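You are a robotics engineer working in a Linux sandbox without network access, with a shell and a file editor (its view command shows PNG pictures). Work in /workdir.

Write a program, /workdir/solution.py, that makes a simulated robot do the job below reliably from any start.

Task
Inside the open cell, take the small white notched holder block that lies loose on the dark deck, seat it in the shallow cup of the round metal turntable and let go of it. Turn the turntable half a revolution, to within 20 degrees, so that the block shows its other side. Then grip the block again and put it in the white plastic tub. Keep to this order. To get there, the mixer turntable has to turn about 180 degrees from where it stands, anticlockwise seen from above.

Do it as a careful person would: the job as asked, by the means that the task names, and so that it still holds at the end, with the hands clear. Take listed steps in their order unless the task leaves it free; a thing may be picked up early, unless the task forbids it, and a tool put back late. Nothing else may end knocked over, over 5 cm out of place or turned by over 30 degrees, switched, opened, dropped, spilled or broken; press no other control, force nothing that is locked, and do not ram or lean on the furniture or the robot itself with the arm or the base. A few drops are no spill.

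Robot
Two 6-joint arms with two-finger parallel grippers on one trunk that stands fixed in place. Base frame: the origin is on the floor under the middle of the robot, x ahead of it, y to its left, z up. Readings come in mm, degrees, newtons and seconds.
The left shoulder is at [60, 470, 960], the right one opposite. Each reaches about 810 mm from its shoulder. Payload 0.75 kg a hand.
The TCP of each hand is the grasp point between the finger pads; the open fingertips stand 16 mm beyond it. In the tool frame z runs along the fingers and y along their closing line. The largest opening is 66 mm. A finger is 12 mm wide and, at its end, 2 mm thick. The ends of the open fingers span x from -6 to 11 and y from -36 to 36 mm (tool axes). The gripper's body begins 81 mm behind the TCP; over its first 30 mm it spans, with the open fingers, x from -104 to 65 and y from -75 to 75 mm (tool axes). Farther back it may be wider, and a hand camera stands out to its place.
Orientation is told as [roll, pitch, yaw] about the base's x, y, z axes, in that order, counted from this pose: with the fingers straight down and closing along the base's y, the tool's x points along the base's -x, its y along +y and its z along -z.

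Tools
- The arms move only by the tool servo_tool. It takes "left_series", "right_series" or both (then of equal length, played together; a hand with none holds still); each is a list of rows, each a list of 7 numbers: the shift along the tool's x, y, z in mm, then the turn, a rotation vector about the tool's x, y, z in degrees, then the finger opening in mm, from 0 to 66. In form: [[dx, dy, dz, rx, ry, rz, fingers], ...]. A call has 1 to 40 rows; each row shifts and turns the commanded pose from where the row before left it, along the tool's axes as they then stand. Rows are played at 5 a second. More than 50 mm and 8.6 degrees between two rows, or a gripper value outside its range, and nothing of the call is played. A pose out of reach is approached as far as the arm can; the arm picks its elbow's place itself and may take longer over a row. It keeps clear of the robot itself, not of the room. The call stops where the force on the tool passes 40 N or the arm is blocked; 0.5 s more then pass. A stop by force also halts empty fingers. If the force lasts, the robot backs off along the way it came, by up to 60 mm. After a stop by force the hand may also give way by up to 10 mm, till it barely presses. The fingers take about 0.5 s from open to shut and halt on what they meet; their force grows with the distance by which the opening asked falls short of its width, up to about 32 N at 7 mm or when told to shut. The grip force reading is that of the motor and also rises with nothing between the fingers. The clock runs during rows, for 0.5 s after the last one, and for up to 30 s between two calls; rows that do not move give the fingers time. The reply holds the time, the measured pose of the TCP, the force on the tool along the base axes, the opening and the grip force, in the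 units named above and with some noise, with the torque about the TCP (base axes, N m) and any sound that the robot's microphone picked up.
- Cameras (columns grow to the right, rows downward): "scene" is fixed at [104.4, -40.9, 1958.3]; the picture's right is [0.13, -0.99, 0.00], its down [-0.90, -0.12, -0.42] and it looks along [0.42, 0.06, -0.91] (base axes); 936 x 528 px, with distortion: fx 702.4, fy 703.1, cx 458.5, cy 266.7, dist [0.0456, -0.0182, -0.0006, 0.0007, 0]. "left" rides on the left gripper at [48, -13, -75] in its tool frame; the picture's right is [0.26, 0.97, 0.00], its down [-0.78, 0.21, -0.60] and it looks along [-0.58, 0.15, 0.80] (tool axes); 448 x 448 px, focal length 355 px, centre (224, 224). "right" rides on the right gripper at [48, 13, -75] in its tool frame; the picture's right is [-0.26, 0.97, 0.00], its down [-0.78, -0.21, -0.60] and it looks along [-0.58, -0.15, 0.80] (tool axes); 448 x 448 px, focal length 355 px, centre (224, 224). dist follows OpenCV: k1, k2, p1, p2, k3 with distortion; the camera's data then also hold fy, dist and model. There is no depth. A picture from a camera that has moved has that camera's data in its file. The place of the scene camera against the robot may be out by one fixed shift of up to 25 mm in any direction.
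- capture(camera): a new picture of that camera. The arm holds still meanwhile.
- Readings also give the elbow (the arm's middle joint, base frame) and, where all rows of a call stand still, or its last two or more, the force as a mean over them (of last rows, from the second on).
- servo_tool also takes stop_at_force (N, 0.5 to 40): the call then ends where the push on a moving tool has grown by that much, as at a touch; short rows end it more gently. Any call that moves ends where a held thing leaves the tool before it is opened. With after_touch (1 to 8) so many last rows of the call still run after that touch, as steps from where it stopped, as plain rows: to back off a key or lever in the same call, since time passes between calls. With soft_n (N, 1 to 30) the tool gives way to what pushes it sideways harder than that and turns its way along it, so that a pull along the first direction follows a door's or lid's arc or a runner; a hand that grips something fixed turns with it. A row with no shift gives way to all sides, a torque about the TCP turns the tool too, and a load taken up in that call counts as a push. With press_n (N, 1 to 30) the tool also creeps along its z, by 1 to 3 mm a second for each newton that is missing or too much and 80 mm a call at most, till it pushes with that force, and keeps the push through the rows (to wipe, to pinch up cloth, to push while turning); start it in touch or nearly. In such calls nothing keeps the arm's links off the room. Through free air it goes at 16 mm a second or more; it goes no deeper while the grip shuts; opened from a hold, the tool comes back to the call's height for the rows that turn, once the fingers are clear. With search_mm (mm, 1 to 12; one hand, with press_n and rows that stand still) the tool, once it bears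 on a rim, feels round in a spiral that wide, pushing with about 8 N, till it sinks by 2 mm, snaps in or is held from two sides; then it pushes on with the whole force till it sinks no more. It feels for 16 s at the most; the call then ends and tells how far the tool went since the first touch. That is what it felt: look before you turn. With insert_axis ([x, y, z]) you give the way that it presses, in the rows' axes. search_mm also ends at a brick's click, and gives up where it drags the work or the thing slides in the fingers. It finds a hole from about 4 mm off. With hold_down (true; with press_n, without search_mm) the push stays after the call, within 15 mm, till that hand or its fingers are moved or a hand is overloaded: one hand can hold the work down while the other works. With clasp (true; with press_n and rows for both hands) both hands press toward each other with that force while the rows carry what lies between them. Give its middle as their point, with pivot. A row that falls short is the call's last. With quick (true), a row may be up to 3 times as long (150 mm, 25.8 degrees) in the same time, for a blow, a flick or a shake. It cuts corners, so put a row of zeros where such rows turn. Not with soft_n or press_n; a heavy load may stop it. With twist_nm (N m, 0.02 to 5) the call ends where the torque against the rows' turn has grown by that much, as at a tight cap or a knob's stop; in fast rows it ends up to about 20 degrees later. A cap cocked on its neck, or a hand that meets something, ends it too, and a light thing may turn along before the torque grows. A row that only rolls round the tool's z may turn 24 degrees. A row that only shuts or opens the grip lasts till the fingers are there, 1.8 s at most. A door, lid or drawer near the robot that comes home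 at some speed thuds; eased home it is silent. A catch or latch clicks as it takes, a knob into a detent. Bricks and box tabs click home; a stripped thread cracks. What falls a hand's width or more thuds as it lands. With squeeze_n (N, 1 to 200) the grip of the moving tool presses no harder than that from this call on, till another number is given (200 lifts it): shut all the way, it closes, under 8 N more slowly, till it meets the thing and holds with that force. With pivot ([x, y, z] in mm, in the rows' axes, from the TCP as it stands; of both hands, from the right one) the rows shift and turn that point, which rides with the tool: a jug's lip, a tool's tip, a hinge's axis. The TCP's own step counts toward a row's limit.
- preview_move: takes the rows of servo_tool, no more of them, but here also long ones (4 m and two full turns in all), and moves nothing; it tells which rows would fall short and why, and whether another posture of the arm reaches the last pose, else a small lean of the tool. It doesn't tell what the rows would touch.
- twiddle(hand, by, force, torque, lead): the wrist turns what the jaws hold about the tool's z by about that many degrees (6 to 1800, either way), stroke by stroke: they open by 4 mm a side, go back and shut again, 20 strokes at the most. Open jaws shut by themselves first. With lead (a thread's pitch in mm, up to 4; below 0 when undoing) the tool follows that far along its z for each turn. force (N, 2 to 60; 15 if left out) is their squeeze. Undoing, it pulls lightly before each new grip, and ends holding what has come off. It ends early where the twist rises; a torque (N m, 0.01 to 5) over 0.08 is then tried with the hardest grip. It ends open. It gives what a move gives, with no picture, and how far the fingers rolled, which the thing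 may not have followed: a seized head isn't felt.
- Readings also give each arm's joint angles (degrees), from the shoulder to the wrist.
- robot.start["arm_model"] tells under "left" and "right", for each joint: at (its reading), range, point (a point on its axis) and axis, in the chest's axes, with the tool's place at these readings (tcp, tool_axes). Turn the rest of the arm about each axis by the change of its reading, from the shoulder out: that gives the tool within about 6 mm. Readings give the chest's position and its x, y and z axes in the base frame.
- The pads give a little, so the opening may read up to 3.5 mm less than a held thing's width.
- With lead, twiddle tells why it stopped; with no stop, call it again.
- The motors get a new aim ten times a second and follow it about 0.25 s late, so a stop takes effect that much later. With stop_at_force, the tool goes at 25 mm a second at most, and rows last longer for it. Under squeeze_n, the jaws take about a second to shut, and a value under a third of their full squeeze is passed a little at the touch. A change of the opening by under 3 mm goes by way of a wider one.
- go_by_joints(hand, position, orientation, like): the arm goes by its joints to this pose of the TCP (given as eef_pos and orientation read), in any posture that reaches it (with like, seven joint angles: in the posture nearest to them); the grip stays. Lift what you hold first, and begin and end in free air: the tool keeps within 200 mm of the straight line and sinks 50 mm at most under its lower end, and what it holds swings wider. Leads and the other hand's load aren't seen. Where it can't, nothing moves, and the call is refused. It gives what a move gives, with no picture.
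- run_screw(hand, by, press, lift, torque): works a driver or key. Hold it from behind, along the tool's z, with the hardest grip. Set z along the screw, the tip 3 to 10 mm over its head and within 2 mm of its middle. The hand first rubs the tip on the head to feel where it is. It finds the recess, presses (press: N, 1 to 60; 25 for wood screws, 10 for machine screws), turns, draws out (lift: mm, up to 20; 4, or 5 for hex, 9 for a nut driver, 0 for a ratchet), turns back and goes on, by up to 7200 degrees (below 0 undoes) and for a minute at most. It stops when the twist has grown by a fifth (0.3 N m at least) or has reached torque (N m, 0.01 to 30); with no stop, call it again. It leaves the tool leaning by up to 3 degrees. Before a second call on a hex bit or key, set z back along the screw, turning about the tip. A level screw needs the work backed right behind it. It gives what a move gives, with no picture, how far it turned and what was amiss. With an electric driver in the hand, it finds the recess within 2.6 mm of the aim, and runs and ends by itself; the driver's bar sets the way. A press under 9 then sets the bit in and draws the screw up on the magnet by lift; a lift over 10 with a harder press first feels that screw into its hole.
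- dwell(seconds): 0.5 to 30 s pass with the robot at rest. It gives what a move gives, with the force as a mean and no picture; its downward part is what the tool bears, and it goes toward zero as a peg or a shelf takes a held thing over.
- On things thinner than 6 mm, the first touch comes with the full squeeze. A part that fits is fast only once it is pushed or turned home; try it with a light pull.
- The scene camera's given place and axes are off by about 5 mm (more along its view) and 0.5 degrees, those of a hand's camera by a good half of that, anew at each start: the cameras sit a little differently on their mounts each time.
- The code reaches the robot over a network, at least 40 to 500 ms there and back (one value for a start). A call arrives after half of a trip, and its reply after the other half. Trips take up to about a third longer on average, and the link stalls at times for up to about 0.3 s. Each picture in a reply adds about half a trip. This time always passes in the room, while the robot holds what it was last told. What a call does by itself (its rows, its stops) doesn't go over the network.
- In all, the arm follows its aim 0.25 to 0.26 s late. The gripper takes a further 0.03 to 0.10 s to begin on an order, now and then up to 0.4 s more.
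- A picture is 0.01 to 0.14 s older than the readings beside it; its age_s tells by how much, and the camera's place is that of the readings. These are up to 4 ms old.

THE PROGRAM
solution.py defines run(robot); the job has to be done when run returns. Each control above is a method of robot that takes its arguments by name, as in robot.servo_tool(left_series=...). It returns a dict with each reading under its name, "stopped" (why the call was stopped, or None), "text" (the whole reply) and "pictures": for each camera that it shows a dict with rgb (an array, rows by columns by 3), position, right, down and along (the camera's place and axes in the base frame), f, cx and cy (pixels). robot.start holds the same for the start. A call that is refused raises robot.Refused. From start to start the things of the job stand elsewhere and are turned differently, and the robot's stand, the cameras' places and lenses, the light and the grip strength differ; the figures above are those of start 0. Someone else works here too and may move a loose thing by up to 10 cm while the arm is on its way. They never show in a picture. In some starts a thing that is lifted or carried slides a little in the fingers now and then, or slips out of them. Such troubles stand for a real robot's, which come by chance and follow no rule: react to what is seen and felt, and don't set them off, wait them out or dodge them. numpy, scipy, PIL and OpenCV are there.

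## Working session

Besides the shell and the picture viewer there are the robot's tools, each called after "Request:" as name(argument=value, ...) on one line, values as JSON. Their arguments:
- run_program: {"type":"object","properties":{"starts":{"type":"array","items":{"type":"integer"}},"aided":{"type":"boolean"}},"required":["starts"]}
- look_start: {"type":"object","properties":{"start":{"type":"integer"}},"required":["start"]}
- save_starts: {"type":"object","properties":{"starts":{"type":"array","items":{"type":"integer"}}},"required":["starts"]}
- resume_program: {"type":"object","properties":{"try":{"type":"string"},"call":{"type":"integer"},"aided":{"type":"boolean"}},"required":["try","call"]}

Start 0 reads:
t: 0.0
left_eef_pos: [301.0, 186.7, 1174.5]
left_orientation: [0.5, 0.5, -0.1]
left_wrist_force: [0.7, -0.4, 1.0]
left_ft_torque: [0.01, -0.02, -0.01]
left_grip_width: 66.0
left_grasp_force: 0.1
left_joint angles: [49.6, 8.3, 0.0, 56.8, 0.1, 115.6, 49.5]
left_elbow: [126.0, 391.8, 1248.0]
right_eef_pos: [227.8, -642.1, 1158.3]
right_orientation: [0.3, 0.2, -0.1]
right_wrist_force: [0.5, 0.1, -0.5]
right_ft_torque: [-0.02, 0.04, -0.01]
right_grip_width: 66.0
right_grasp_force: 0.2
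right_joint angles: [-45.7, -19.3, 0.0, 90.8, 0.0, 108.9, -45.7]
right_elbow: [30.1, -439.1, 1262.9]
chest position: [-0.0, 0.1, 959.8]
chest axes: [[1.0, 0.0, 0.0], [0.0, 1.0, 0.0], [0.0, 0.0, 1.0]]
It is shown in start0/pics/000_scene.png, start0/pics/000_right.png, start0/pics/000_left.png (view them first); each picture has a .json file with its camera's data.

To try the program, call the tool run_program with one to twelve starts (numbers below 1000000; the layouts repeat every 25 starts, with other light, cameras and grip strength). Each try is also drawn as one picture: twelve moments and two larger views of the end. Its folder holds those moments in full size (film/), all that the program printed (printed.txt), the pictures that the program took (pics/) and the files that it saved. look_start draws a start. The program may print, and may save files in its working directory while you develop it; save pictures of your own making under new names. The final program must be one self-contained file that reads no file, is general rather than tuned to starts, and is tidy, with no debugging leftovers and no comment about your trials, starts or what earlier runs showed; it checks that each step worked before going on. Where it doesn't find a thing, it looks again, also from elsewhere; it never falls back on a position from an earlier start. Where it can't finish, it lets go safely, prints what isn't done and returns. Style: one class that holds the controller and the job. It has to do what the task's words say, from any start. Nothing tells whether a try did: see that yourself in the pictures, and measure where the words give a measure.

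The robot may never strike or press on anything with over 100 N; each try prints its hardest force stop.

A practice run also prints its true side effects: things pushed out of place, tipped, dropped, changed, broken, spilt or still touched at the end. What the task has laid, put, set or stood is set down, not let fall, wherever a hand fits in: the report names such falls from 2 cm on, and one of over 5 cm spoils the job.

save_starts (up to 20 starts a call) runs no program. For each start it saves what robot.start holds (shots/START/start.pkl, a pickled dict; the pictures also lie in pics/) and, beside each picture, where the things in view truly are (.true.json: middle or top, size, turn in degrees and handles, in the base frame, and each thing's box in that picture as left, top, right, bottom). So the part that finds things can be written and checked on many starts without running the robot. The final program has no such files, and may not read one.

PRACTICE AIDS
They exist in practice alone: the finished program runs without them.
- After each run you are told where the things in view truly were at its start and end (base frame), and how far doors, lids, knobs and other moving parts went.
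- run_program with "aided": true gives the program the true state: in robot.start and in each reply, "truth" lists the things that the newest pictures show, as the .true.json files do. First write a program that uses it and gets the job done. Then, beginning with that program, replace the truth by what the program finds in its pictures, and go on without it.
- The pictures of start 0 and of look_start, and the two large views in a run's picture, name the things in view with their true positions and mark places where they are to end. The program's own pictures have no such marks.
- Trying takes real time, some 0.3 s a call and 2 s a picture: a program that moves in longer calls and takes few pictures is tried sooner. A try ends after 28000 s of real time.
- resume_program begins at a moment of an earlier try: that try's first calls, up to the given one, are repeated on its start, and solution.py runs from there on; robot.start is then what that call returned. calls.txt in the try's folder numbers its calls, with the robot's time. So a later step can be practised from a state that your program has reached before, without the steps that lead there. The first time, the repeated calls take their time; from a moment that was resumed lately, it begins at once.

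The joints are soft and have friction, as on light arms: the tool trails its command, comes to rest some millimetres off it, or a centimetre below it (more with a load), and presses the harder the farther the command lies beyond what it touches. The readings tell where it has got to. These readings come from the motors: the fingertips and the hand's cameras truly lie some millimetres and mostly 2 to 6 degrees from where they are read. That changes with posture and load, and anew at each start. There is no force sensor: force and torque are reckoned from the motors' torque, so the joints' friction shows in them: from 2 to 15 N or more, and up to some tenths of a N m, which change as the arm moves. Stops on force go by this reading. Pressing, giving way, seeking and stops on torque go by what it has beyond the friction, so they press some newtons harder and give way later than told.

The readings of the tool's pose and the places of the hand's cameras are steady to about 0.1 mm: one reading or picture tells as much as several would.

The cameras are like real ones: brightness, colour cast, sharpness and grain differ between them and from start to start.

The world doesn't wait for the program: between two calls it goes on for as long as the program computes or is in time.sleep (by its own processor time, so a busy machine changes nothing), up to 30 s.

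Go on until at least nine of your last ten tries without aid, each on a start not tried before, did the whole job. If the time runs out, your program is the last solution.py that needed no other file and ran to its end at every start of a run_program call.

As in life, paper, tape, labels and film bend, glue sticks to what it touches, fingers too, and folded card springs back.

```bash
cd /workdir; ls -laR . | head -50; cat start0/pics/*.json; nproc; python3 -c "import cv2, scipy, numpy; print(cv2.__version__, scipy.__version__, numpy.__version__)"
```

```text
.:
total 16
drwxr-xr-x  4 agent agent 4096 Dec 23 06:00 .
drwxr-xr-x 22 root  root  4096 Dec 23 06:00 ..
drwxr-xr-x  2 agent agent 4096 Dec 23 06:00 pics
drwxr-xr-x  3 agent agent 4096 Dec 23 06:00 start0

./pics:
total 8
drwxr-xr-x 2 agent agent 4096 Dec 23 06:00 .
drwxr-xr-x 4 agent agent 4096 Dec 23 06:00 ..

./start0:
total 12
drwxr-xr-x 3 agent agent 4096 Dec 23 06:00 .
drwxr-xr-x 4 agent agent 4096 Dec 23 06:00 ..
drwxr-xr-x 2 agent agent 4096 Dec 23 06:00 pics

./start0/pics:
total 1252
drwxr-xr-x 2 agent agent   4096 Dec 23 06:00 .
drwxr-xr-x 3 agent agent   4096 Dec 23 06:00 ..
-rw-r--r-- 1 agent agent    195 Jan  1  1970 000_left.json
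-rw-r--r-- 1 agent agent 310893 Jan  1  1970 000_left.png
-rw-r--r-- 1 agent agent    197 Jan  1  1970 000_right.json
-rw-r--r-- 1 agent agent 215568 Jan  1  1970 000_right.png
-rw-r--r-- 1 agent agent    273 Jan  1  1970 000_scene.json
-rw-r--r-- 1 agent agent 729111 Jan  1  1970 000_scene.png
{"position": [253.0, 173.2, 1249.4], "right": [-0.2544, 0.9671, 0.0095], "down": [0.7819, 0.1999, 0.5905], "along": [0.5691, 0.1576, -0.807], "f": 354.8, "cx": 224.0, "cy": 224.0, "age_s": 0.085}{"position": [179.9, -630.1, 1233.2], "right": [0.2582, 0.9661, 0.0017], "down": [0.7782, -0.209, 0.5921], "along": [0.5725, -0.1515, -0.8058], "f": 354.8, "cx": 224.0, "cy": 224.0, "age_s": 0.113}{"position": [104.4, -40.9, 1958.3], "right": [0.1301, -0.9915, 0.0], "down": [-0.8982, -0.1178, -0.4236], "along": [0.42, 0.0551, -0.9059], "f": 702.4, "cx": 458.5, "cy": 266.7, "fy": 703.1, "dist": [0.0456, -0.0182, -0.0006, 0.0007, 0], "model": "radial", "age_s": 0.099}2
4.12.0 1.16.1 2.3.5
```

View /workdir/start0/pics/000_scene.png

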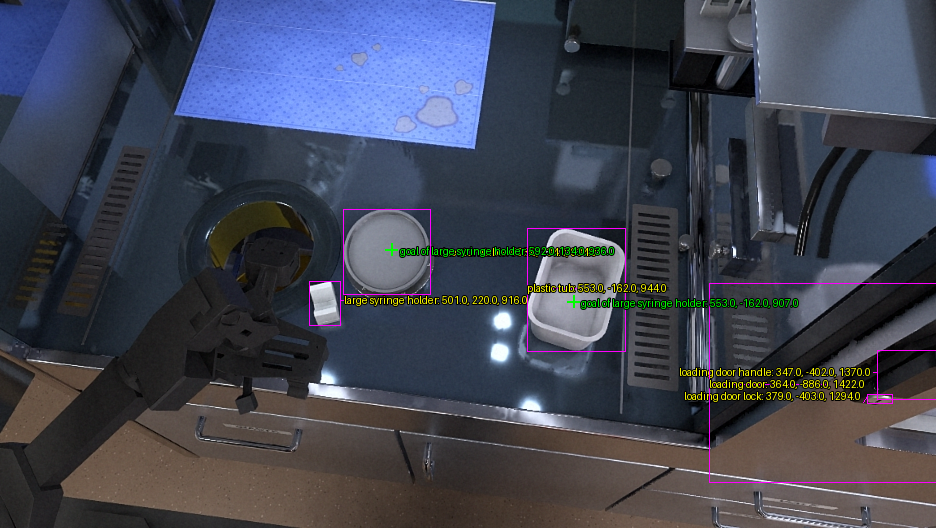

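View /workdir/start0/pics/000_left.png

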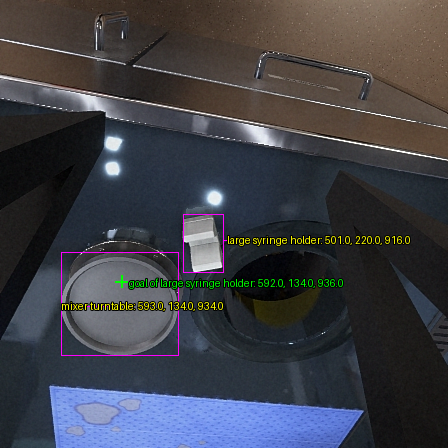

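View /workdir/start0/pics/000_right.png

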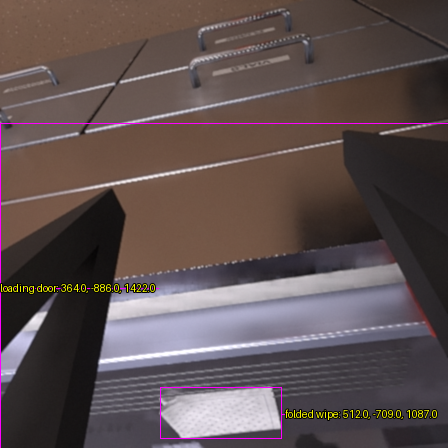

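Request:
save_starts(starts=[0,1,2,3,4,5,6,7,8,9,10,11,12,13,14,15,16,17,18,19])

```text
shots/0: start.pkl, pics/000_scene.true.json, pics/000_right.true.json, pics/000_left.true.json
shots/1: start.pkl, pics/000_scene.true.json, pics/000_right.true.json, pics/000_left.true.json
shots/2: start.pkl, pics/000_scene.true.json, pics/000_right.true.json, pics/000_left.true.json
shots/3: start.pkl, pics/000_scene.true.json, pics/000_right.true.json, pics/000_left.true.json
shots/4: start.pkl, pics/000_scene.true.json, pics/000_right.true.json, pics/000_left.true.json
shots/5: start.pkl, pics/000_scene.true.json, pics/000_right.true.json, pics/000_left.true.json
shots/6: start.pkl, pics/000_scene.true.json, pics/000_right.true.json, pics/000_left.true.json
shots/7: start.pkl, pics/000_scene.true.json, pics/000_right.true.json, pics/000_left.true.json
shots/8: start.pkl, pics/000_scene.true.json, pics/000_right.true.json, pics/000_left.true.json
shots/9: start.pkl, pics/000_scene.true.json, pics/000_right.true.json, pics/000_left.true.json
shots/10: start.pkl, pics/000_scene.true.json, pics/000_right.true.json, pics/000_left.true.json
shots/11: start.pkl, pics/000_scene.true.json, pics/000_right.true.json, pics/000_left.true.json
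shots/12: start.pkl, pics/000_scene.true.json, pics/000_right.true.json, pics/000_left.true.json
shots/13: start.pkl, pics/000_scene.true.json, pics/000_right.true.json, pics/000_left.true.json
shots/14: start.pkl, pics/000_scene.true.json, pics/000_right.true.json, pics/000_left.true.json
shots/15: start.pkl, pics/000_scene.true.json, pics/000_right.true.json, pics/000_left.true.json
shots/16: start.pkl, pics/000_scene.true.json, pics/000_right.true.json, pics/000_left.true.json
shots/17: start.pkl, pics/000_scene.true.json, pics/000_right.true.json, pics/000_left.true.json
shots/18: start.pkl, pics/000_scene.true.json, pics/000_right.true.json, pics/000_left.true.json
shots/19: start.pkl, pics/000_scene.true.json, pics/000_right.true.json, pics/000_left.true.json
```

```bash
cd /workdir; cat shots/0/pics/000_scene.true.json; echo; cat shots/0/pics/000_left.true.json; echo; python3 -c "
import pickle
d=pickle.load(open('shots/0/start.pkl','rb'))
for k,v in d.items():
    if k=='pictures':
        for c,p in v.items(): print(c,{a:(b if a!='rgb' else b.shape) for a,b in p.items()})
    else: print(k,repr(v))
"
```

```text
{"time_s": 0.0, "things": [{"name": "large syringe holder", "centre": [501.0, 220.0, 916.0], "size": [60.0, 35.0, 32.0], "yaw": -158.0, "tilt": 0, "foot_top_z": [900.0, 932.0], "box": [309, 281, 340, 325]}, {"name": "mixer cup", "top": [592.0, 134.0, 936.0], "size": [124.0, 124.0], "yaw": -90.0}, {"name": "mixer turntable", "centre": [593.0, 134.0, 934.0], "moves": "turns", "axis": [-0.23, 0.03, 0.97], "pivot": [595.0, 134.0, 926.0], "now": -0.0, "shut_open": [0.0, 360.0], "box": [343, 209, 430, 294]}, {"name": "plastic tub", "centre": [553.0, -162.0, 944.0], "size": [160.0, 110.0, 88.0], "yaw": -11.0, "tilt": 0, "foot_top_z": [900.0, 988.0], "box": [527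, 228, 625, 351]}, {"name": "folded wipe", "centre": [512.0, -709.0, 1087.0], "corners": [[553.0, -760.0, 1086.0], [554.0, -660.0, 1086.0], [472.0, -661.0, 1086.0], [473.0, -759.0, 1085.0]], "top_z": 1097.0, "own_corners": [[474.0, -659.0, 1085.0], [472.0, -661.0, 1086.0], [472.0, -663.0, 1086.0], [475.0, -661.0, 1087.0]], "lies_open": 0.27}, {"name": "loading door lock", "centre": [379.0, -403.0, 1294.0], "handles": [[329.0, -403.0, 1297.0]], "moves": "turns", "axis": [-1.0, 0.0, 0.0], "pivot": [350.0, -403.0, 1297.0], "now": 90.0, "shut_open": [0.0, 90.0], "box": [867, 394, 892, 403]}, {"name": "loading door handle", "centre": [347.0, -402.0, 1370.0], "handles": [[332.0, -403.0, 1339.0]], "moves": "turns", "axis": [-1.0, 0.0, 0.0], "pivot": [350.0, -403.0, 1389.0], "now": 0.0, "shut_open": [0.0, 90.0], "box": [877, 350, 941, 399]}, {"name": "loading door", "centre": [364.0, -886.0, 1422.0], "handles": [[332.0, -403.0, 1360.0]], "moves": "turns", "axis": [0.0, 0.0, 1.0], "pivot": [344.0, -1403.0, 0.0], "now": 0.0, "shut_open": [0.0, 100.0], "box": [709, 283, 942, 482]}]}
{"time_s": 0.0, "things": [{"name": "large syringe holder", "centre": [501.0, 220.0, 916.0], "size": [60.0, 35.0, 32.0], "yaw": -158.0, "tilt": 0, "foot_top_z": [900.0, 932.0], "box": [183, 214, 223, 272]}, {"name": "mixer cup", "top": [592.0, 134.0, 936.0], "size": [124.0, 124.0], "yaw": -90.0}, {"name": "mixer turntable", "centre": [593.0, 134.0, 934.0], "moves": "turns", "axis": [-0.23, 0.03, 0.97], "pivot": [595.0, 134.0, 926.0], "now": -0.0, "shut_open": [0.0, 360.0], "box": [61, 252, 178, 355]}, {"name": "plastic tub", "centre": [553.0, -162.0, 944.0], "size": [160.0, 110.0, 88.0], "yaw": -11.0, "tilt": 0, "foot_top_z": [900.0, 988.0]}, {"name": "folded wipe", "centre": [512.0, -709.0, 1087.0], "corners":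 [[553.0, -760.0, 1086.0], [554.0, -660.0, 1086.0], [472.0, -661.0, 1086.0], [473.0, -759.0, 1085.0]], "top_z": 1097.0, "own_corners": [[474.0, -659.0, 1085.0], [472.0, -661.0, 1086.0], [472.0, -663.0, 1086.0], [475.0, -661.0, 1087.0]], "lies_open": 0.27}, {"name": "loading door lock", "centre": [379.0, -403.0, 1294.0], "handles": [[329.0, -403.0, 1297.0]], "moves": "turns", "axis": [-1.0, 0.0, 0.0], "pivot": [350.0, -403.0, 1297.0], "now": 90.0, "shut_open": [0.0, 90.0]}, {"name": "loading door handle", "centre": [347.0, -402.0, 1370.0], "handles": [[332.0, -403.0, 1339.0]], "moves": "turns", "axis": [-1.0, 0.0, 0.0], "pivot": [350.0, -403.0, 1389.0], "now": 0.0, "shut_open": [0.0, 90.0]}, {"name": "loading door", "centre": [364.0, -886.0, 1422.0], "handles": [[332.0, -403.0, 1360.0]], "moves": "turns", "axis": [0.0, 0.0, 1.0], "pivot": [344.0, -1403.0, 0.0], "now": 0.0, "shut_open": [0.0, 100.0]}]}
stopped None
text 't: 0.0\nleft_eef_pos: [301.0, 186.7, 1174.5]\nleft_orientation: [0.5, 0.5, -0.1]\nleft_wrist_force: [0.7, -0.4, 1.0]\nleft_ft_torque: [0.01, -0.02, -0.01]\nleft_grip_width: 66.0\nleft_grasp_force: 0.1\nleft_joint angles: [49.6, 8.3, 0.0, 56.8, 0.1, 115.6, 49.5]\nleft_elbow: [126.0, 391.8, 1248.0]\nright_eef_pos: [227.8, -642.1, 1158.3]\nright_orientation: [0.3, 0.2, -0.1]\nright_wrist_force: [0.5, 0.1, -0.5]\nright_ft_torque: [-0.02, 0.04, -0.01]\nright_grip_width: 66.0\nright_grasp_force: 0.2\nright_joint angles: [-45.7, -19.3, 0.0, 90.8, 0.0, 108.9, -45.7]\nright_elbow: [30.1, -439.1, 1262.9]\nchest position: [-0.0, 0.1, 959.8]\nchest axes: [[1.0, 0.0, 0.0], [0.0, 1.0, 0.0], [0.0, 0.0, 1.0]]'
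t 0.0
left_eef_pos [301.0, 186.7, 1174.5]
left_orientation [0.5, 0.5, -0.1]
left_wrist_force [0.7, -0.4, 1.0]
left_ft_torque [0.01, -0.02, -0.01]
left_grip_width 66.0
left_grasp_force 0.1
left_joint angles [49.6, 8.3, 0.0, 56.8, 0.1, 115.6, 49.5]
left_elbow [126.0, 391.8, 1248.0]
right_eef_pos [227.8, -642.1, 1158.3]
right_orientation [0.3, 0.2, -0.1]
right_wrist_force [0.5, 0.1, -0.5]
right_ft_torque [-0.02, 0.04, -0.01]
right_grip_width 66.0
right_grasp_force 0.2
right_joint angles [-45.7, -19.3, 0.0, 90.8, 0.0, 108.9, -45.7]
right_elbow [30.1, -439.1, 1262.9]
chest position [-0.0, 0.1, 959.8]
chest axes [[1.0, 0.0, 0.0], [0.0, 1.0, 0.0], [0.0, 0.0, 1.0]]
scene {'position': array([ 104.4,  -40.9, 1958.3]), 'right': array([ 0.1301, -0.9915,  0.    ]), 'down': array([-0.8982, -0.1178, -0.4236]), 'along': array([ 0.42  ,  0.0551, -0.9059]), 'f': 702.4, 'cx': 458.5, 'cy': 266.7, 'fy': 703.1, 'dist': array([ 0.0456, -0.0182, -0.0006,  0.0007,  0.    ]), 'model': 'radial', 'age_s': 0.099, 'rgb': (528, 936, 3)}
right {'position': array([ 179.9, -630.1, 1233.2]), 'right': array([0.2582, 0.9661, 0.0017]), 'down': array([ 0.7782, -0.209 ,  0.5921]), 'along': array([ 0.5725, -0.1515, -0.8058]), 'f': 354.8, 'cx': 224.0, 'cy': 224.0, 'age_s': 0.113, 'rgb': (448, 448, 3)}
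left {'position': array([ 253. ,  173.2, 1249.4]), 'right': array([-0.2544,  0.9671,  0.0095]), 'down': array([0.7819, 0.1999, 0.5905]), 'along': array([ 0.5691,  0.1576, -0.807 ]), 'f': 354.8, 'cx': 224.0, 'cy': 224.0, 'age_s': 0.085, 'rgb': (448, 448, 3)}
arm_model {'left': {'at': [49.59, 8.32, 0.0, 56.82, 0.09, 115.61, 49.48], 'range': [[-175.0, 175.0], [-104.0, 70.0], [0.0, 0.0], [2.0, 178.0], [-175.0, 175.0], [-105.0, 126.0], [-175.0, 175.0]], 'point': [[60.0, 470.0, -48.0], [60.0, 470.0, 0.0], [60.0, 470.0, 0.0], [126.3, 392.1, 288.2], [244.0, 253.9, 372.3], [302.8, 184.8, 414.3], [301.8, 185.8, 309.6]], 'axis': [[0.0, 0.0, -1.0], [0.7614, 0.6483, 0.0], [0.0, 0.0, 0.0], [0.7614, 0.6483, 0.0], [-0.5882, 0.6909, -0.4203], [0.7618, 0.6478, -0.0014], [0.0096, -0.0091, 0.9999]], 'slides': [False, False, False, False, False, False, False], 'tcp': [301.0, 186.6, 214.6], 'tool_axes': [[-1.0, 0.0018, 0.0088], [0.0019, 1.0, 0.0091], [-0.0088, 0.0091, -0.9999]]}, 'right': {'at': [-45.74, -19.28, 0.0, 90.79, 0.0, 108.9, -45.66], 'range': [[-175.0, 175.0], [-104.0, 70.0], [0.0, 0.0], [2.0, 178.0], [-175.0, 175.0], [-105.0, 126.0], [-175.0, 175.0]], 'point': [[60.0, -470.0, -48.1], [60.0, -470.0, 0.0], [60.0, -470.0, 0.0], [30.1, -439.3, 302.8], [162.5, -575.2, 366.3], [228.6, -643.1, 398.0], [228.1, -642.6, 293.2]], 'axis': [[0.0, 0.0, 1.0], [0.7162, 0.6979, 0.0], [0.0, 0.0, 0.0], [0.7162, 0.6979, 0.0], [0.6618, -0.6792, 0.3172], [0.7162, 0.6978, -0.0001], [-0.005, 0.005, -1.0]], 'slides': [False, False, False, False, False, False, False], 'tcp': [227.7, -642.1, 198.3], 'tool_axes': [[-1.0, 0.0023, 0.0042], [0.0023, 1.0, 0.005], [-0.0042, 0.005, -1.0]]}}
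```

Request:
save_starts(starts=[20,21,22,23,24,25,26,27,28,29,30,31,32,33,34,35,36,37,38,39])

```text
shots/20: start.pkl, pics/000_scene.true.json, pics/000_right.true.json, pics/000_left.true.json
shots/21: start.pkl, pics/000_scene.true.json, pics/000_right.true.json, pics/000_left.true.json
shots/22: start.pkl, pics/000_scene.true.json, pics/000_right.true.json, pics/000_left.true.json
shots/23: start.pkl, pics/000_scene.true.json, pics/000_right.true.json, pics/000_left.true.json
shots/24: start.pkl, pics/000_scene.true.json, pics/000_right.true.json, pics/000_left.true.json
shots/25: start.pkl, pics/000_scene.true.json, pics/000_right.true.json, pics/000_left.true.json
shots/26: start.pkl, pics/000_scene.true.json, pics/000_right.true.json, pics/000_left.true.json
shots/27: start.pkl, pics/000_scene.true.json, pics/000_right.true.json, pics/000_left.true.json
shots/28: start.pkl, pics/000_scene.true.json, pics/000_right.true.json, pics/000_left.true.json
shots/29: start.pkl, pics/000_scene.true.json, pics/000_right.true.json, pics/000_left.true.json
shots/30: start.pkl, pics/000_scene.true.json, pics/000_right.true.json, pics/000_left.true.json
shots/31: start.pkl, pics/000_scene.true.json, pics/000_right.true.json, pics/000_left.true.json
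shots/32: start.pkl, pics/000_scene.true.json, pics/000_right.true.json, pics/000_left.true.json
shots/33: start.pkl, pics/000_scene.true.json, pics/000_right.true.json, pics/000_left.true.json
shots/34: start.pkl, pics/000_scene.true.json, pics/000_right.true.json, pics/000_left.true.json
shots/35: start.pkl, pics/000_scene.true.json, pics/000_right.true.json, pics/000_left.true.json
shots/36: start.pkl, pics/000_scene.true.json, pics/000_right.true.json, pics/000_left.true.json
shots/37: start.pkl, pics/000_scene.true.json, pics/000_right.true.json, pics/000_left.true.json
shots/38: start.pkl, pics/000_scene.true.json, pics/000_right.true.json, pics/000_left.true.json
shots/39: start.pkl, pics/000_scene.true.json, pics/000_right.true.json, pics/000_left.true.json
```

```bash
cd /workdir; cat > tab.py <<'E'
import pickle,json,sys,os
for s in sorted(map(int,os.listdir('shots'))):
    d=pickle.load(open(f'shots/{s}/start.pkl','rb'))
    T={t['name']:t for t in json.load(open(f'shots/{s}/pics/000_scene.true.json'))['things']}
    b=T.get('large syringe holder'); c=T.get('mixer cup'); m=T.get('mixer turntable'); t=T.get('plastic tub'); dr=T.get('loading door')
    print(s,'B',b and (b['centre'],b['size'],b['yaw']),'C',c and (c['top'],c['size'][0],c['yaw']),m and (m['axis'],m['pivot'],m['now']),'T',t and (t['centre'],t['size'],t['yaw']))
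    print('     L',d['left_eef_pos'],d['left_orientation'],'R',d['right_eef_pos'],'cam',d['pictures']['scene']['position'],d['pictures']['scene']['f'],'door',dr and (dr['centre'],dr['pivot'],dr['now']),[k for k in T if k not in ('large syringe holder','mixer cup','mixer turntable','plastic tub','loading door','loading door lock','loading door handle','folded wipe')])
E
python3 tab.py
```

```text
0 B ([501.0, 220.0, 916.0], [60.0, 35.0, 32.0], -158.0) C ([592.0, 134.0, 936.0], 124.0, -90.0) ([-0.23, 0.03, 0.97], [595.0, 134.0, 926.0], -0.0) T ([553.0, -162.0, 944.0], [160.0, 110.0, 88.0], -11.0)
     L [301.0, 186.7, 1174.5] [0.5, 0.5, -0.1] R [227.8, -642.1, 1158.3] cam [ 104.4  -40.9 1958.3] 702.4 door ([364.0, -886.0, 1422.0], [344.0, -1403.0, 0.0], 0.0) []
1 B ([484.0, 302.0, 916.0], [60.0, 35.0, 32.0], 136.0) C ([592.0, 184.0, 936.0], 124.0, -90.0) ([-0.23, 0.03, 0.97], [595.0, 184.0, 926.0], -0.0) T ([547.0, -6.0, 944.0], [160.0, 110.0, 88.0], 62.0)
     L [303.9, 287.5, 1176.2] [0.2, 0.4, 0.0] R [228.3, -641.9, 1158.2] cam [-211.   181.3 1732.4] 702.4 door ([364.0, -836.0, 1422.0], [344.0, -1353.0, 0.0], 0.0) ['bottle holder']
2 B ([437.0, 194.0, 916.0], [60.0, 35.0, 32.0], 55.0) C ([592.0, 184.0, 936.0], 124.0, -90.0) ([-0.23, 0.03, 0.97], [595.0, 184.0, 926.0], -0.0) T ([570.0, -161.0, 944.0], [160.0, 110.0, 88.0], 161.0)
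     L [291.3, 202.4, 1199.8] [0.5, 0.4, -0.1] R [228.1, -642.4, 1157.9] cam [ -91.3  599.8 1946.4] 702.4 door ([364.0, -836.0, 1422.0], [344.0, -1353.0, 0.0], 0.0) []
3 B ([433.0, 266.0, 916.0], [60.0, 35.0, 32.0], 75.0) C ([542.0, 184.0, 936.0], 124.0, -90.0) ([-0.23, 0.03, 0.97], [545.0, 184.0, 926.0], -0.0) T ([450.0, -14.0, 944.0], [160.0, 110.0, 88.0], 42.0)
     L [272.8, 227.0, 1197.9] [0.5, 0.3, 0.0] R [227.0, -642.3, 1157.9] cam [ -13.2  575.1 2071.3] 702.4 door ([314.0, -836.0, 1422.0], [294.0, -1353.0, 0.0], 0.0) ['bottle holder']
4 B ([376.0, 222.0, 916.0], [60.0, 35.0, 32.0], -6.0) C ([542.0, 134.0, 936.0], 124.0, -90.0) ([-0.23, 0.03, 0.97], [545.0, 134.0, 926.0], -0.0) T ([511.0, -25.0, 944.0], [160.0, 110.0, 88.0], 20.0)
     L [272.7, 227.3, 1175.4] [0.4, 0.3, 0.0] R [227.3, -642.5, 1157.4] cam [-116.3  156.  1790.5] 702.4 door ([314.0, -886.0, 1422.0], [294.0, -1403.0, 0.0], 0.0) []
5 B ([488.0, 234.0, 916.0], [60.0, 35.0, 32.0], 173.0) C ([592.0, 184.0, 936.0], 124.0, -90.0) ([-0.23, 0.03, 0.97], [595.0, 184.0, 926.0], -0.0) T ([456.0, -25.0, 944.0], [160.0, 110.0, 88.0], 58.0)
     L [301.1, 291.3, 1175.8] [0.3, 0.3, 0.0] R [228.0, -642.1, 1158.0] cam [  72.   591.4 2075.9] 702.4 door ([364.0, -836.0, 1422.0], [344.0, -1353.0, 0.0], 0.0) []
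6 B ([463.0, 197.0, 916.0], [60.0, 35.0, 32.0], -108.0) C ([592.0, 184.0, 936.0], 124.0, -90.0) ([-0.23, 0.03, 0.97], [595.0, 184.0, 926.0], -0.0) T ([462.0, -63.0, 944.0], [160.0, 110.0, 88.0], 92.0)
     L [288.0, 206.7, 1175.3] [0.5, 0.4, 0.0] R [227.9, -642.3, 1158.5] cam [ 100.2 -706.6 1795.9] 702.4 door ([364.0, -836.0, 1422.0], [344.0, -1353.0, 0.0], 0.0) []
7 B ([444.0, 159.0, 916.0], [60.0, 35.0, 32.0], 41.0) C ([542.0, 134.0, 936.0], 124.0, -90.0) ([-0.23, 0.03, 0.97], [545.0, 134.0, 926.0], -0.0) T ([497.0, -81.0, 944.0], [160.0, 110.0, 88.0], -146.0)
     L [254.8, 138.7, 1174.6] [0.6, 0.4, -0.1] R [226.5, -641.0, 1158.1] cam [ 192.   343.1 1759.3] 702.4 door ([314.0, -886.0, 1422.0], [294.0, -1403.0, 0.0], 0.0) []
8 B ([395.0, 253.0, 916.0], [60.0, 35.0, 32.0], -134.0) C ([542.0, 134.0, 936.0], 124.0, -90.0) ([-0.23, 0.03, 0.97], [545.0, 134.0, 926.0], -0.0) T ([413.0, -140.0, 944.0], [160.0, 110.0, 88.0], 160.0)
     L [271.5, 227.7, 1175.8] [0.3, 0.3, 0.0] R [227.1, -642.1, 1157.7] cam [  52.4  573.9 2090.5] 702.4 door ([314.0, -886.0, 1422.0], [294.0, -1403.0, 0.0], 0.0) []
9 B ([414.0, 172.0, 916.0], [60.0, 35.0, 32.0], -63.0) C ([592.0, 134.0, 936.0], 124.0, -90.0) ([-0.23, 0.03, 0.97], [595.0, 134.0, 926.0], -0.0) T ([484.0, -105.0, 944.0], [160.0, 110.0, 88.0], 63.0)
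     L [307.0, 177.7, 1174.8] [0.5, 0.4, 0.0] R [227.7, -642.8, 1157.7] cam [  47.   562.9 2002.9] 702.4 door ([364.0, -886.0, 1422.0], [344.0, -1403.0, 0.0], 0.0) []
10 B ([521.0, 201.0, 916.0], [60.0, 35.0, 32.0], -32.0) C ([642.0, 134.0, 936.0], 124.0, -90.0) ([-0.23, 0.03, 0.97], [645.0, 134.0, 926.0], -0.0) T ([662.0, -231.0, 944.0], [160.0, 110.0, 88.0], -12.0)
     L [289.5, 204.3, 1174.8] [0.5, 0.5, -0.1] R [285.9, -552.1, 1158.3] cam [ 789.1  504.9 1614.5] 590.8 door ([414.0, -886.0, 1422.0], [394.0, -1403.0, 0.0], 0.0) []
11 B ([458.0, 409.0, 916.0], [60.0, 35.0, 32.0], 29.0) C ([592.0, 184.0, 936.0], 124.0, -90.0) ([-0.23, 0.03, 0.97], [595.0, 184.0, 926.0], -0.0) T ([551.0, -111.0, 944.0], [160.0, 110.0, 88.0], -117.0)
     L [292.1, 201.0, 1175.9] [0.4, 0.3, -0.1] R [227.7, -642.5, 1157.9] cam [ 170.8  550.7 1827.2] 484.9 door ([364.0, -836.0, 1422.0], [344.0, -1353.0, 0.0], 0.0) []
12 B ([484.0, 87.0, 916.0], [60.0, 35.0, 32.0], 24.0) C ([592.0, 84.0, 936.0], 124.0, -90.0) ([-0.23, 0.03, 0.97], [595.0, 84.0, 926.0], -0.0) T ([655.0, -58.0, 944.0], [160.0, 110.0, 88.0], 98.0)
     L [296.4, 194.8, 1175.6] [0.4, 0.3, 0.0] R [227.7, -642.7, 1158.0] cam [ 125.1  225.5 1824.2] 702.4 door ([364.0, -936.0, 1422.0], [344.0, -1453.0, 0.0], 0.0) []
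13 B ([419.0, 203.0, 916.0], [60.0, 35.0, 32.0], 59.0) C ([592.0, 184.0, 936.0], 124.0, -90.0) ([-0.23, 0.03, 0.97], [595.0, 184.0, 926.0], -0.0) T ([703.0, -120.0, 944.0], [160.0, 110.0, 88.0], -68.0)
     L [282.9, 213.9, 1175.4] [0.4, 0.4, 0.0] R [227.8, -642.1, 1158.7] cam [ 147.4  442.1 1711.9] 543.0 door ([364.0, -836.0, 1422.0], [344.0, -1353.0, 0.0], 0.0) []
14 B ([456.0, 357.0, 916.0], [60.0, 35.0, 32.0], 126.0) C ([592.0, 134.0, 936.0], 124.0, -90.0) ([-0.23, 0.03, 0.97], [595.0, 134.0, 926.0], -0.0) T ([501.0, -185.0, 944.0], [160.0, 110.0, 88.0], -105.0)
     L [300.8, 187.6, 1174.8] [0.5, 0.4, -0.1] R [227.7, -642.7, 1158.3] cam [ 117.5  418.3 1866.6] 526.7 door ([364.0, -886.0, 1422.0], [344.0, -1403.0, 0.0], 0.0) []
15 B ([360.0, 213.0, 916.0], [60.0, 35.0, 32.0], 121.0) C ([542.0, 184.0, 936.0], 124.0, -90.0) ([-0.23, 0.03, 0.97], [545.0, 184.0, 926.0], -0.0) T ([437.0, -86.0, 944.0], [160.0, 110.0, 88.0], 165.0)
     L [311.7, 279.9, 1175.2] [0.4, 0.4, 0.0] R [227.3, -641.9, 1158.4] cam [-211.2  225.7 1687.1] 702.4 door ([314.0, -836.0, 1422.0], [294.0, -1353.0, 0.0], 0.0) ['bottle holder']
16 B ([425.0, 217.0, 916.0], [60.0, 35.0, 32.0], 108.0) C ([542.0, 234.0, 936.0], 124.0, -90.0) ([-0.23, 0.03, 0.97], [545.0, 234.0, 926.0], -0.0) T ([417.0, -33.0, 944.0], [160.0, 110.0, 88.0], -13.0)
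     L [284.3, 307.0, 1176.1] [0.1, 0.3, 0.0] R [227.9, -642.1, 1158.3] cam [-111.9  203.8 1801.1] 702.4 door ([314.0, -786.0, 1422.0], [294.0, -1303.0, 0.0], 0.0) ['bottle holder']
17 B ([472.0, 222.0, 916.0], [60.0, 35.0, 32.0], -50.0) C ([592.0, 84.0, 936.0], 124.0, -90.0) ([-0.23, 0.03, 0.97], [595.0, 84.0, 926.0], -0.0) T ([636.0, -102.0, 944.0], [160.0, 110.0, 88.0], -161.0)
     L [291.0, 202.6, 1174.7] [0.5, 0.4, 0.0] R [271.4, -102.4, 1174.4] cam [1091.9  -13.  1593.4] 678.2 door None []
18 B ([530.0, 239.0, 916.0], [60.0, 35.0, 32.0], -126.0) C ([642.0, 134.0, 936.0], 124.0, -90.0) ([-0.23, 0.03, 0.97], [645.0, 134.0, 926.0], -0.0) T ([549.0, -188.0, 944.0], [160.0, 110.0, 88.0], 6.0)
     L [297.3, 193.6, 1174.7] [0.5, 0.4, 0.0] R [285.8, -551.6, 1158.5] cam [ -16.1 -785.1 2040.9] 673.9 door ([414.0, -886.0, 1422.0], [394.0, -1403.0, 0.0], 0.0) ['bottle holder']
19 B ([436.0, 283.0, 916.0], [60.0, 35.0, 32.0], -72.0) C ([592.0, 184.0, 936.0], 124.0, -90.0) ([-0.23, 0.03, 0.97], [595.0, 184.0, 926.0], -0.0) T ([559.0, 15.0, 944.0], [160.0, 110.0, 88.0], 98.0)
     L [276.3, 222.1, 1175.2] [0.5, 0.4, -0.1] R [227.9, -642.1, 1158.1] cam [ 264.3  501.7 1769.1] 495.0 door ([364.0, -836.0, 1422.0], [344.0, -1353.0, 0.0], 0.0) []
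20 B ([452.0, 182.0, 916.0], [60.0, 35.0, 32.0], -4.0) C ([592.0, 184.0, 936.0], 124.0, -90.0) ([-0.23, 0.03, 0.97], [595.0, 184.0, 926.0], -0.0) T ([478.0, -98.0, 944.0], [160.0, 110.0, 88.0], -64.0)
     L [278.6, 219.2, 1175.7] [0.4, 0.3, 0.0] R [227.6, -642.2, 1158.1] cam [ 695.   504.2 1639.7] 562.8 door ([364.0, -836.0, 1422.0], [344.0, -1353.0, 0.0], 0.0) []
21 B ([435.0, 209.0, 916.0], [60.0, 35.0, 32.0], 175.0) C ([542.0, 184.0, 936.0], 124.0, -90.0) ([-0.23, 0.03, 0.97], [545.0, 184.0, 926.0], -0.0) T ([504.0, 41.0, 944.0], [160.0, 110.0, 88.0], -180.0)
     L [303.0, 288.9, 1176.0] [0.3, 0.4, -0.1] R [227.3, -642.2, 1158.0] cam [-203.2  227.1 1688.7] 702.4 door ([314.0, -836.0, 1422.0], [294.0, -1353.0, 0.0], 0.0) []
22 B ([431.0, 296.0, 916.0], [60.0, 35.0, 32.0], 171.0) C ([542.0, 234.0, 936.0], 124.0, -90.0) ([-0.23, 0.03, 0.97], [545.0, 234.0, 926.0], -0.0) T ([480.0, -80.0, 944.0], [160.0, 110.0, 88.0], -1.0)
     L [303.9, 288.5, 1175.8] [0.3, 0.4, 0.0] R [227.6, -641.6, 1158.5] cam [  33.   658.6 2039. ] 702.4 door ([314.0, -786.0, 1422.0], [294.0, -1303.0, 0.0], 0.0) []
23 B ([512.0, 304.0, 916.0], [60.0, 35.0, 32.0], -172.0) C ([692.0, 84.0, 936.0], 124.0, -90.0) ([-0.23, 0.03, 0.97], [695.0, 84.0, 926.0], -0.0) T ([721.0, -153.0, 944.0], [160.0, 110.0, 88.0], -143.0)
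     L [301.1, 187.1, 1175.0] [0.5, 0.5, -0.1] R [300.5, -470.3, 1158.6] cam [-121.7  584.9 1931.3] 702.4 door None []
24 B ([501.0, 248.0, 916.0], [60.0, 35.0, 32.0], 43.0) C ([592.0, 184.0, 936.0], 124.0, -90.0) ([-0.23, 0.03, 0.97], [595.0, 184.0, 926.0], -0.0) T ([483.0, -48.0, 944.0], [160.0, 110.0, 88.0], -138.0)
     L [267.3, 232.9, 1175.8] [0.4, 0.3, 0.0] R [227.8, -641.8, 1158.3] cam [ 222.6  429.6 1788. ] 541.6 door ([364.0, -836.0, 1422.0], [344.0, -1353.0, 0.0], 0.0) []
25 B ([501.0, 220.0, 916.0], [60.0, 35.0, 32.0], -158.0) C ([592.0, 134.0, 936.0], 124.0, -90.0) ([-0.23, 0.03, 0.97], [595.0, 134.0, 926.0], -0.0) T ([553.0, -162.0, 944.0], [160.0, 110.0, 88.0], -11.0)
     L [289.5, 204.1, 1175.2] [0.4, 0.4, -0.1] R [227.9, -642.0, 1158.1] cam [-107.   489.6 2030.9] 702.4 door ([364.0, -886.0, 1422.0], [344.0, -1403.0, 0.0], 0.0) []
26 B ([484.0, 302.0, 916.0], [60.0, 35.0, 32.0], 136.0) C ([592.0, 184.0, 936.0], 124.0, -90.0) ([-0.23, 0.03, 0.97], [595.0, 184.0, 926.0], -0.0) T ([547.0, -6.0, 944.0], [160.0, 110.0, 88.0], 62.0)
     L [275.3, 222.5, 1175.6] [0.3, 0.5, -0.1] R [228.0, -642.3, 1158.1] cam [-122.   730.  1898.8] 702.4 door ([364.0, -836.0, 1422.0], [344.0, -1353.0, 0.0], 0.0) []
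27 B ([437.0, 194.0, 916.0], [60.0, 35.0, 32.0], 55.0) C ([592.0, 184.0, 936.0], 124.0, -90.0) ([-0.23, 0.03, 0.97], [595.0, 184.0, 926.0], -0.0) T ([570.0, -161.0, 944.0], [160.0, 110.0, 88.0], 161.0)
     L [269.7, 230.3, 1175.4] [0.4, 0.4, 0.0] R [228.1, -642.2, 1158.0] cam [1063.3  182.7 1650. ] 674.9 door ([364.0, -836.0, 1422.0], [344.0, -1353.0, 0.0], 0.0) []
28 B ([433.0, 266.0, 916.0], [60.0, 35.0, 32.0], 75.0) C ([542.0, 184.0, 936.0], 124.0, -90.0) ([-0.23, 0.03, 0.97], [545.0, 184.0, 926.0], -0.0) T ([450.0, -14.0, 944.0], [160.0, 110.0, 88.0], 42.0)
     L [269.7, 230.6, 1175.8] [0.4, 0.3, 0.0] R [227.0, -642.3, 1158.1] cam [-469.8  771.3 2202.3] 702.4 door ([314.0, -836.0, 1422.0], [294.0, -1353.0, 0.0], 0.0) ['bottle holder']
29 B ([376.0, 222.0, 916.0], [60.0, 35.0, 32.0], -6.0) C ([542.0, 134.0, 936.0], 124.0, -90.0) ([-0.23, 0.03, 0.97], [545.0, 134.0, 926.0], -0.0) T ([511.0, -25.0, 944.0], [160.0, 110.0, 88.0], 20.0)
     L [280.8, 217.1, 1175.7] [0.4, 0.3, 0.0] R [227.5, -642.5, 1157.4] cam [ 114.3  416.5 1726. ] 647.4 door ([314.0, -886.0, 1422.0], [294.0, -1403.0, 0.0], 0.0) []
30 B ([488.0, 234.0, 916.0], [60.0, 35.0, 32.0], 173.0) C ([592.0, 184.0, 936.0], 124.0, -90.0) ([-0.23, 0.03, 0.97], [595.0, 184.0, 926.0], -0.0) T ([456.0, -25.0, 944.0], [160.0, 110.0, 88.0], 58.0)
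     L [293.9, 198.9, 1175.2] [0.4, 0.3, -0.1] R [228.0, -642.1, 1158.0] cam [ 705.4  536.7 1603.8] 587.2 door ([364.0, -836.0, 1422.0], [344.0, -1353.0, 0.0], 0.0) []
31 B ([463.0, 197.0, 916.0], [60.0, 35.0, 32.0], -108.0) C ([592.0, 184.0, 936.0], 124.0, -90.0) ([-0.23, 0.03, 0.97], [595.0, 184.0, 926.0], -0.0) T ([462.0, -63.0, 944.0], [160.0, 110.0, 88.0], 92.0)
     L [284.2, 211.9, 1175.5] [0.4, 0.3, 0.0] R [228.0, -642.3, 1158.8] cam [  68.8  417.6 1683. ] 665.0 door ([364.0, -836.0, 1422.0], [344.0, -1353.0, 0.0], 0.0) []
32 B ([444.0, 159.0, 916.0], [60.0, 35.0, 32.0], 41.0) C ([542.0, 134.0, 936.0], 124.0, -90.0) ([-0.23, 0.03, 0.97], [545.0, 134.0, 926.0], -0.0) T ([497.0, -81.0, 944.0], [160.0, 110.0, 88.0], -146.0)
     L [274.2, 224.3, 1175.1] [0.4, 0.4, -0.1] R [227.4, -641.9, 1158.6] cam [  43.8 -699.2 1776.1] 702.4 door ([314.0, -886.0, 1422.0], [294.0, -1403.0, 0.0], 0.0) []
33 B ([395.0, 253.0, 916.0], [60.0, 35.0, 32.0], -134.0) C ([542.0, 134.0, 936.0], 124.0, -90.0) ([-0.23, 0.03, 0.97], [545.0, 134.0, 926.0], -0.0) T ([413.0, -140.0, 944.0], [160.0, 110.0, 88.0], 160.0)
     L [291.0, 202.4, 1175.6] [0.4, 0.4, -0.1] R [227.1, -642.2, 1157.7] cam [ -46.4  657.8 1977.7] 702.4 door ([314.0, -886.0, 1422.0], [294.0, -1403.0, 0.0], 0.0) []
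34 B ([414.0, 172.0, 916.0], [60.0, 35.0, 32.0], -63.0) C ([592.0, 134.0, 936.0], 124.0, -90.0) ([-0.23, 0.03, 0.97], [595.0, 134.0, 926.0], -0.0) T ([484.0, -105.0, 944.0], [160.0, 110.0, 88.0], 63.0)
     L [252.5, 143.2, 1175.0] [0.5, 0.3, 0.0] R [227.5, -642.7, 1157.9] cam [ 693.1  456.6 1617.2] 519.8 door ([364.0, -886.0, 1422.0], [344.0, -1403.0, 0.0], 0.0) []
35 B ([521.0, 201.0, 916.0], [60.0, 35.0, 32.0], -32.0) C ([642.0, 134.0, 936.0], 124.0, -90.0) ([-0.23, 0.03, 0.97], [645.0, 134.0, 926.0], -0.0) T ([662.0, -231.0, 944.0], [160.0, 110.0, 88.0], -12.0)
     L [258.6, 130.9, 1174.6] [0.5, 0.4, -0.1] R [286.0, -552.0, 1158.5] cam [ 392.7  406.2 1770. ] 521.4 door ([414.0, -886.0, 1422.0], [394.0, -1403.0, 0.0], 0.0) []
36 B ([458.0, 409.0, 916.0], [60.0, 35.0, 32.0], 29.0) C ([592.0, 184.0, 936.0], 124.0, -90.0) ([-0.23, 0.03, 0.97], [595.0, 184.0, 926.0], -0.0) T ([551.0, -111.0, 944.0], [160.0, 110.0, 88.0], -117.0)
     L [279.1, 217.9, 1175.9] [0.4, 0.3, -0.1] R [227.6, -642.5, 1158.0] cam [ -33.7  574.5 2186.5] 702.4 door ([364.0, -836.0, 1422.0], [344.0, -1353.0, 0.0], 0.0) []
37 B ([484.0, 87.0, 916.0], [60.0, 35.0, 32.0], 24.0) C ([592.0, 84.0, 936.0], 124.0, -90.0) ([-0.23, 0.03, 0.97], [595.0, 84.0, 926.0], -0.0) T ([655.0, -58.0, 944.0], [160.0, 110.0, 88.0], 98.0)
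     L [262.4, 123.8, 1174.8] [0.5, 0.3, -0.1] R [271.5, -102.0, 1174.3] cam [ 930.4 -219.6 1649.9] 595.6 door None []
38 B ([419.0, 203.0, 916.0], [60.0, 35.0, 32.0], 59.0) C ([592.0, 184.0, 936.0], 124.0, -90.0) ([-0.23, 0.03, 0.97], [595.0, 184.0, 926.0], -0.0) T ([703.0, -120.0, 944.0], [160.0, 110.0, 88.0], -68.0)
     L [268.7, 231.4, 1176.1] [0.4, 0.3, 0.0] R [228.0, -641.9, 1158.7] cam [ 254.9  390.4 1807.7] 526.6 door ([364.0, -836.0, 1422.0], [344.0, -1353.0, 0.0], 0.0) []
39 B ([456.0, 357.0, 916.0], [60.0, 35.0, 32.0], 126.0) C ([592.0, 134.0, 936.0], 124.0, -90.0) ([-0.23, 0.03, 0.97], [595.0, 134.0, 926.0], -0.0) T ([501.0, -185.0, 944.0], [160.0, 110.0, 88.0], -105.0)
     L [283.4, 212.7, 1174.9] [0.5, 0.4, -0.1] R [227.7, -642.9, 1158.3] cam [ 126.4  415.5 1872.3] 521.4 door ([364.0, -886.0, 1422.0], [344.0, -1403.0, 0.0], 0.0) []
```

```bash
cd /workdir; cat > mont.py <<'E'
import pickle,sys,cv2,numpy as np
def mont(ims,cols):
    h,w=ims[0].shape[:2]
    while len(ims)%cols: ims.append(np.zeros_like(ims[0]))
    return np.vstack([np.hstack(ims[i:i+cols]) for i in range(0,len(ims),cols)])
if __name__=='__main__':
    cam=sys.argv[1]; out=sys.argv[2]; cols=int(sys.argv[3]); ss=map(int,sys.argv[4:])
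    ims=[]
    for s in ss:
        d=pickle.load(open(f'shots/{s}/start.pkl','rb'))
        im=d['pictures'][cam]['rgb'][:,:,::-1].copy()
        cv2.putText(im,str(s),(5,25),0,0.8,(0,255,0),2)
        ims.append(im)
    cv2.imwrite(out,mont(ims,cols))
E
mkdir -p v; python3 mont.py scene v/s1.png 2 1 2 3 4 5 6; python3 mont.py scene v/s2.png 2 10 11 17 18 20 23;  python3 mont.py left v/l1.png 4 0 1 2 3 4 5 6 7 8 9 10 11
```

```text
(no output)
```

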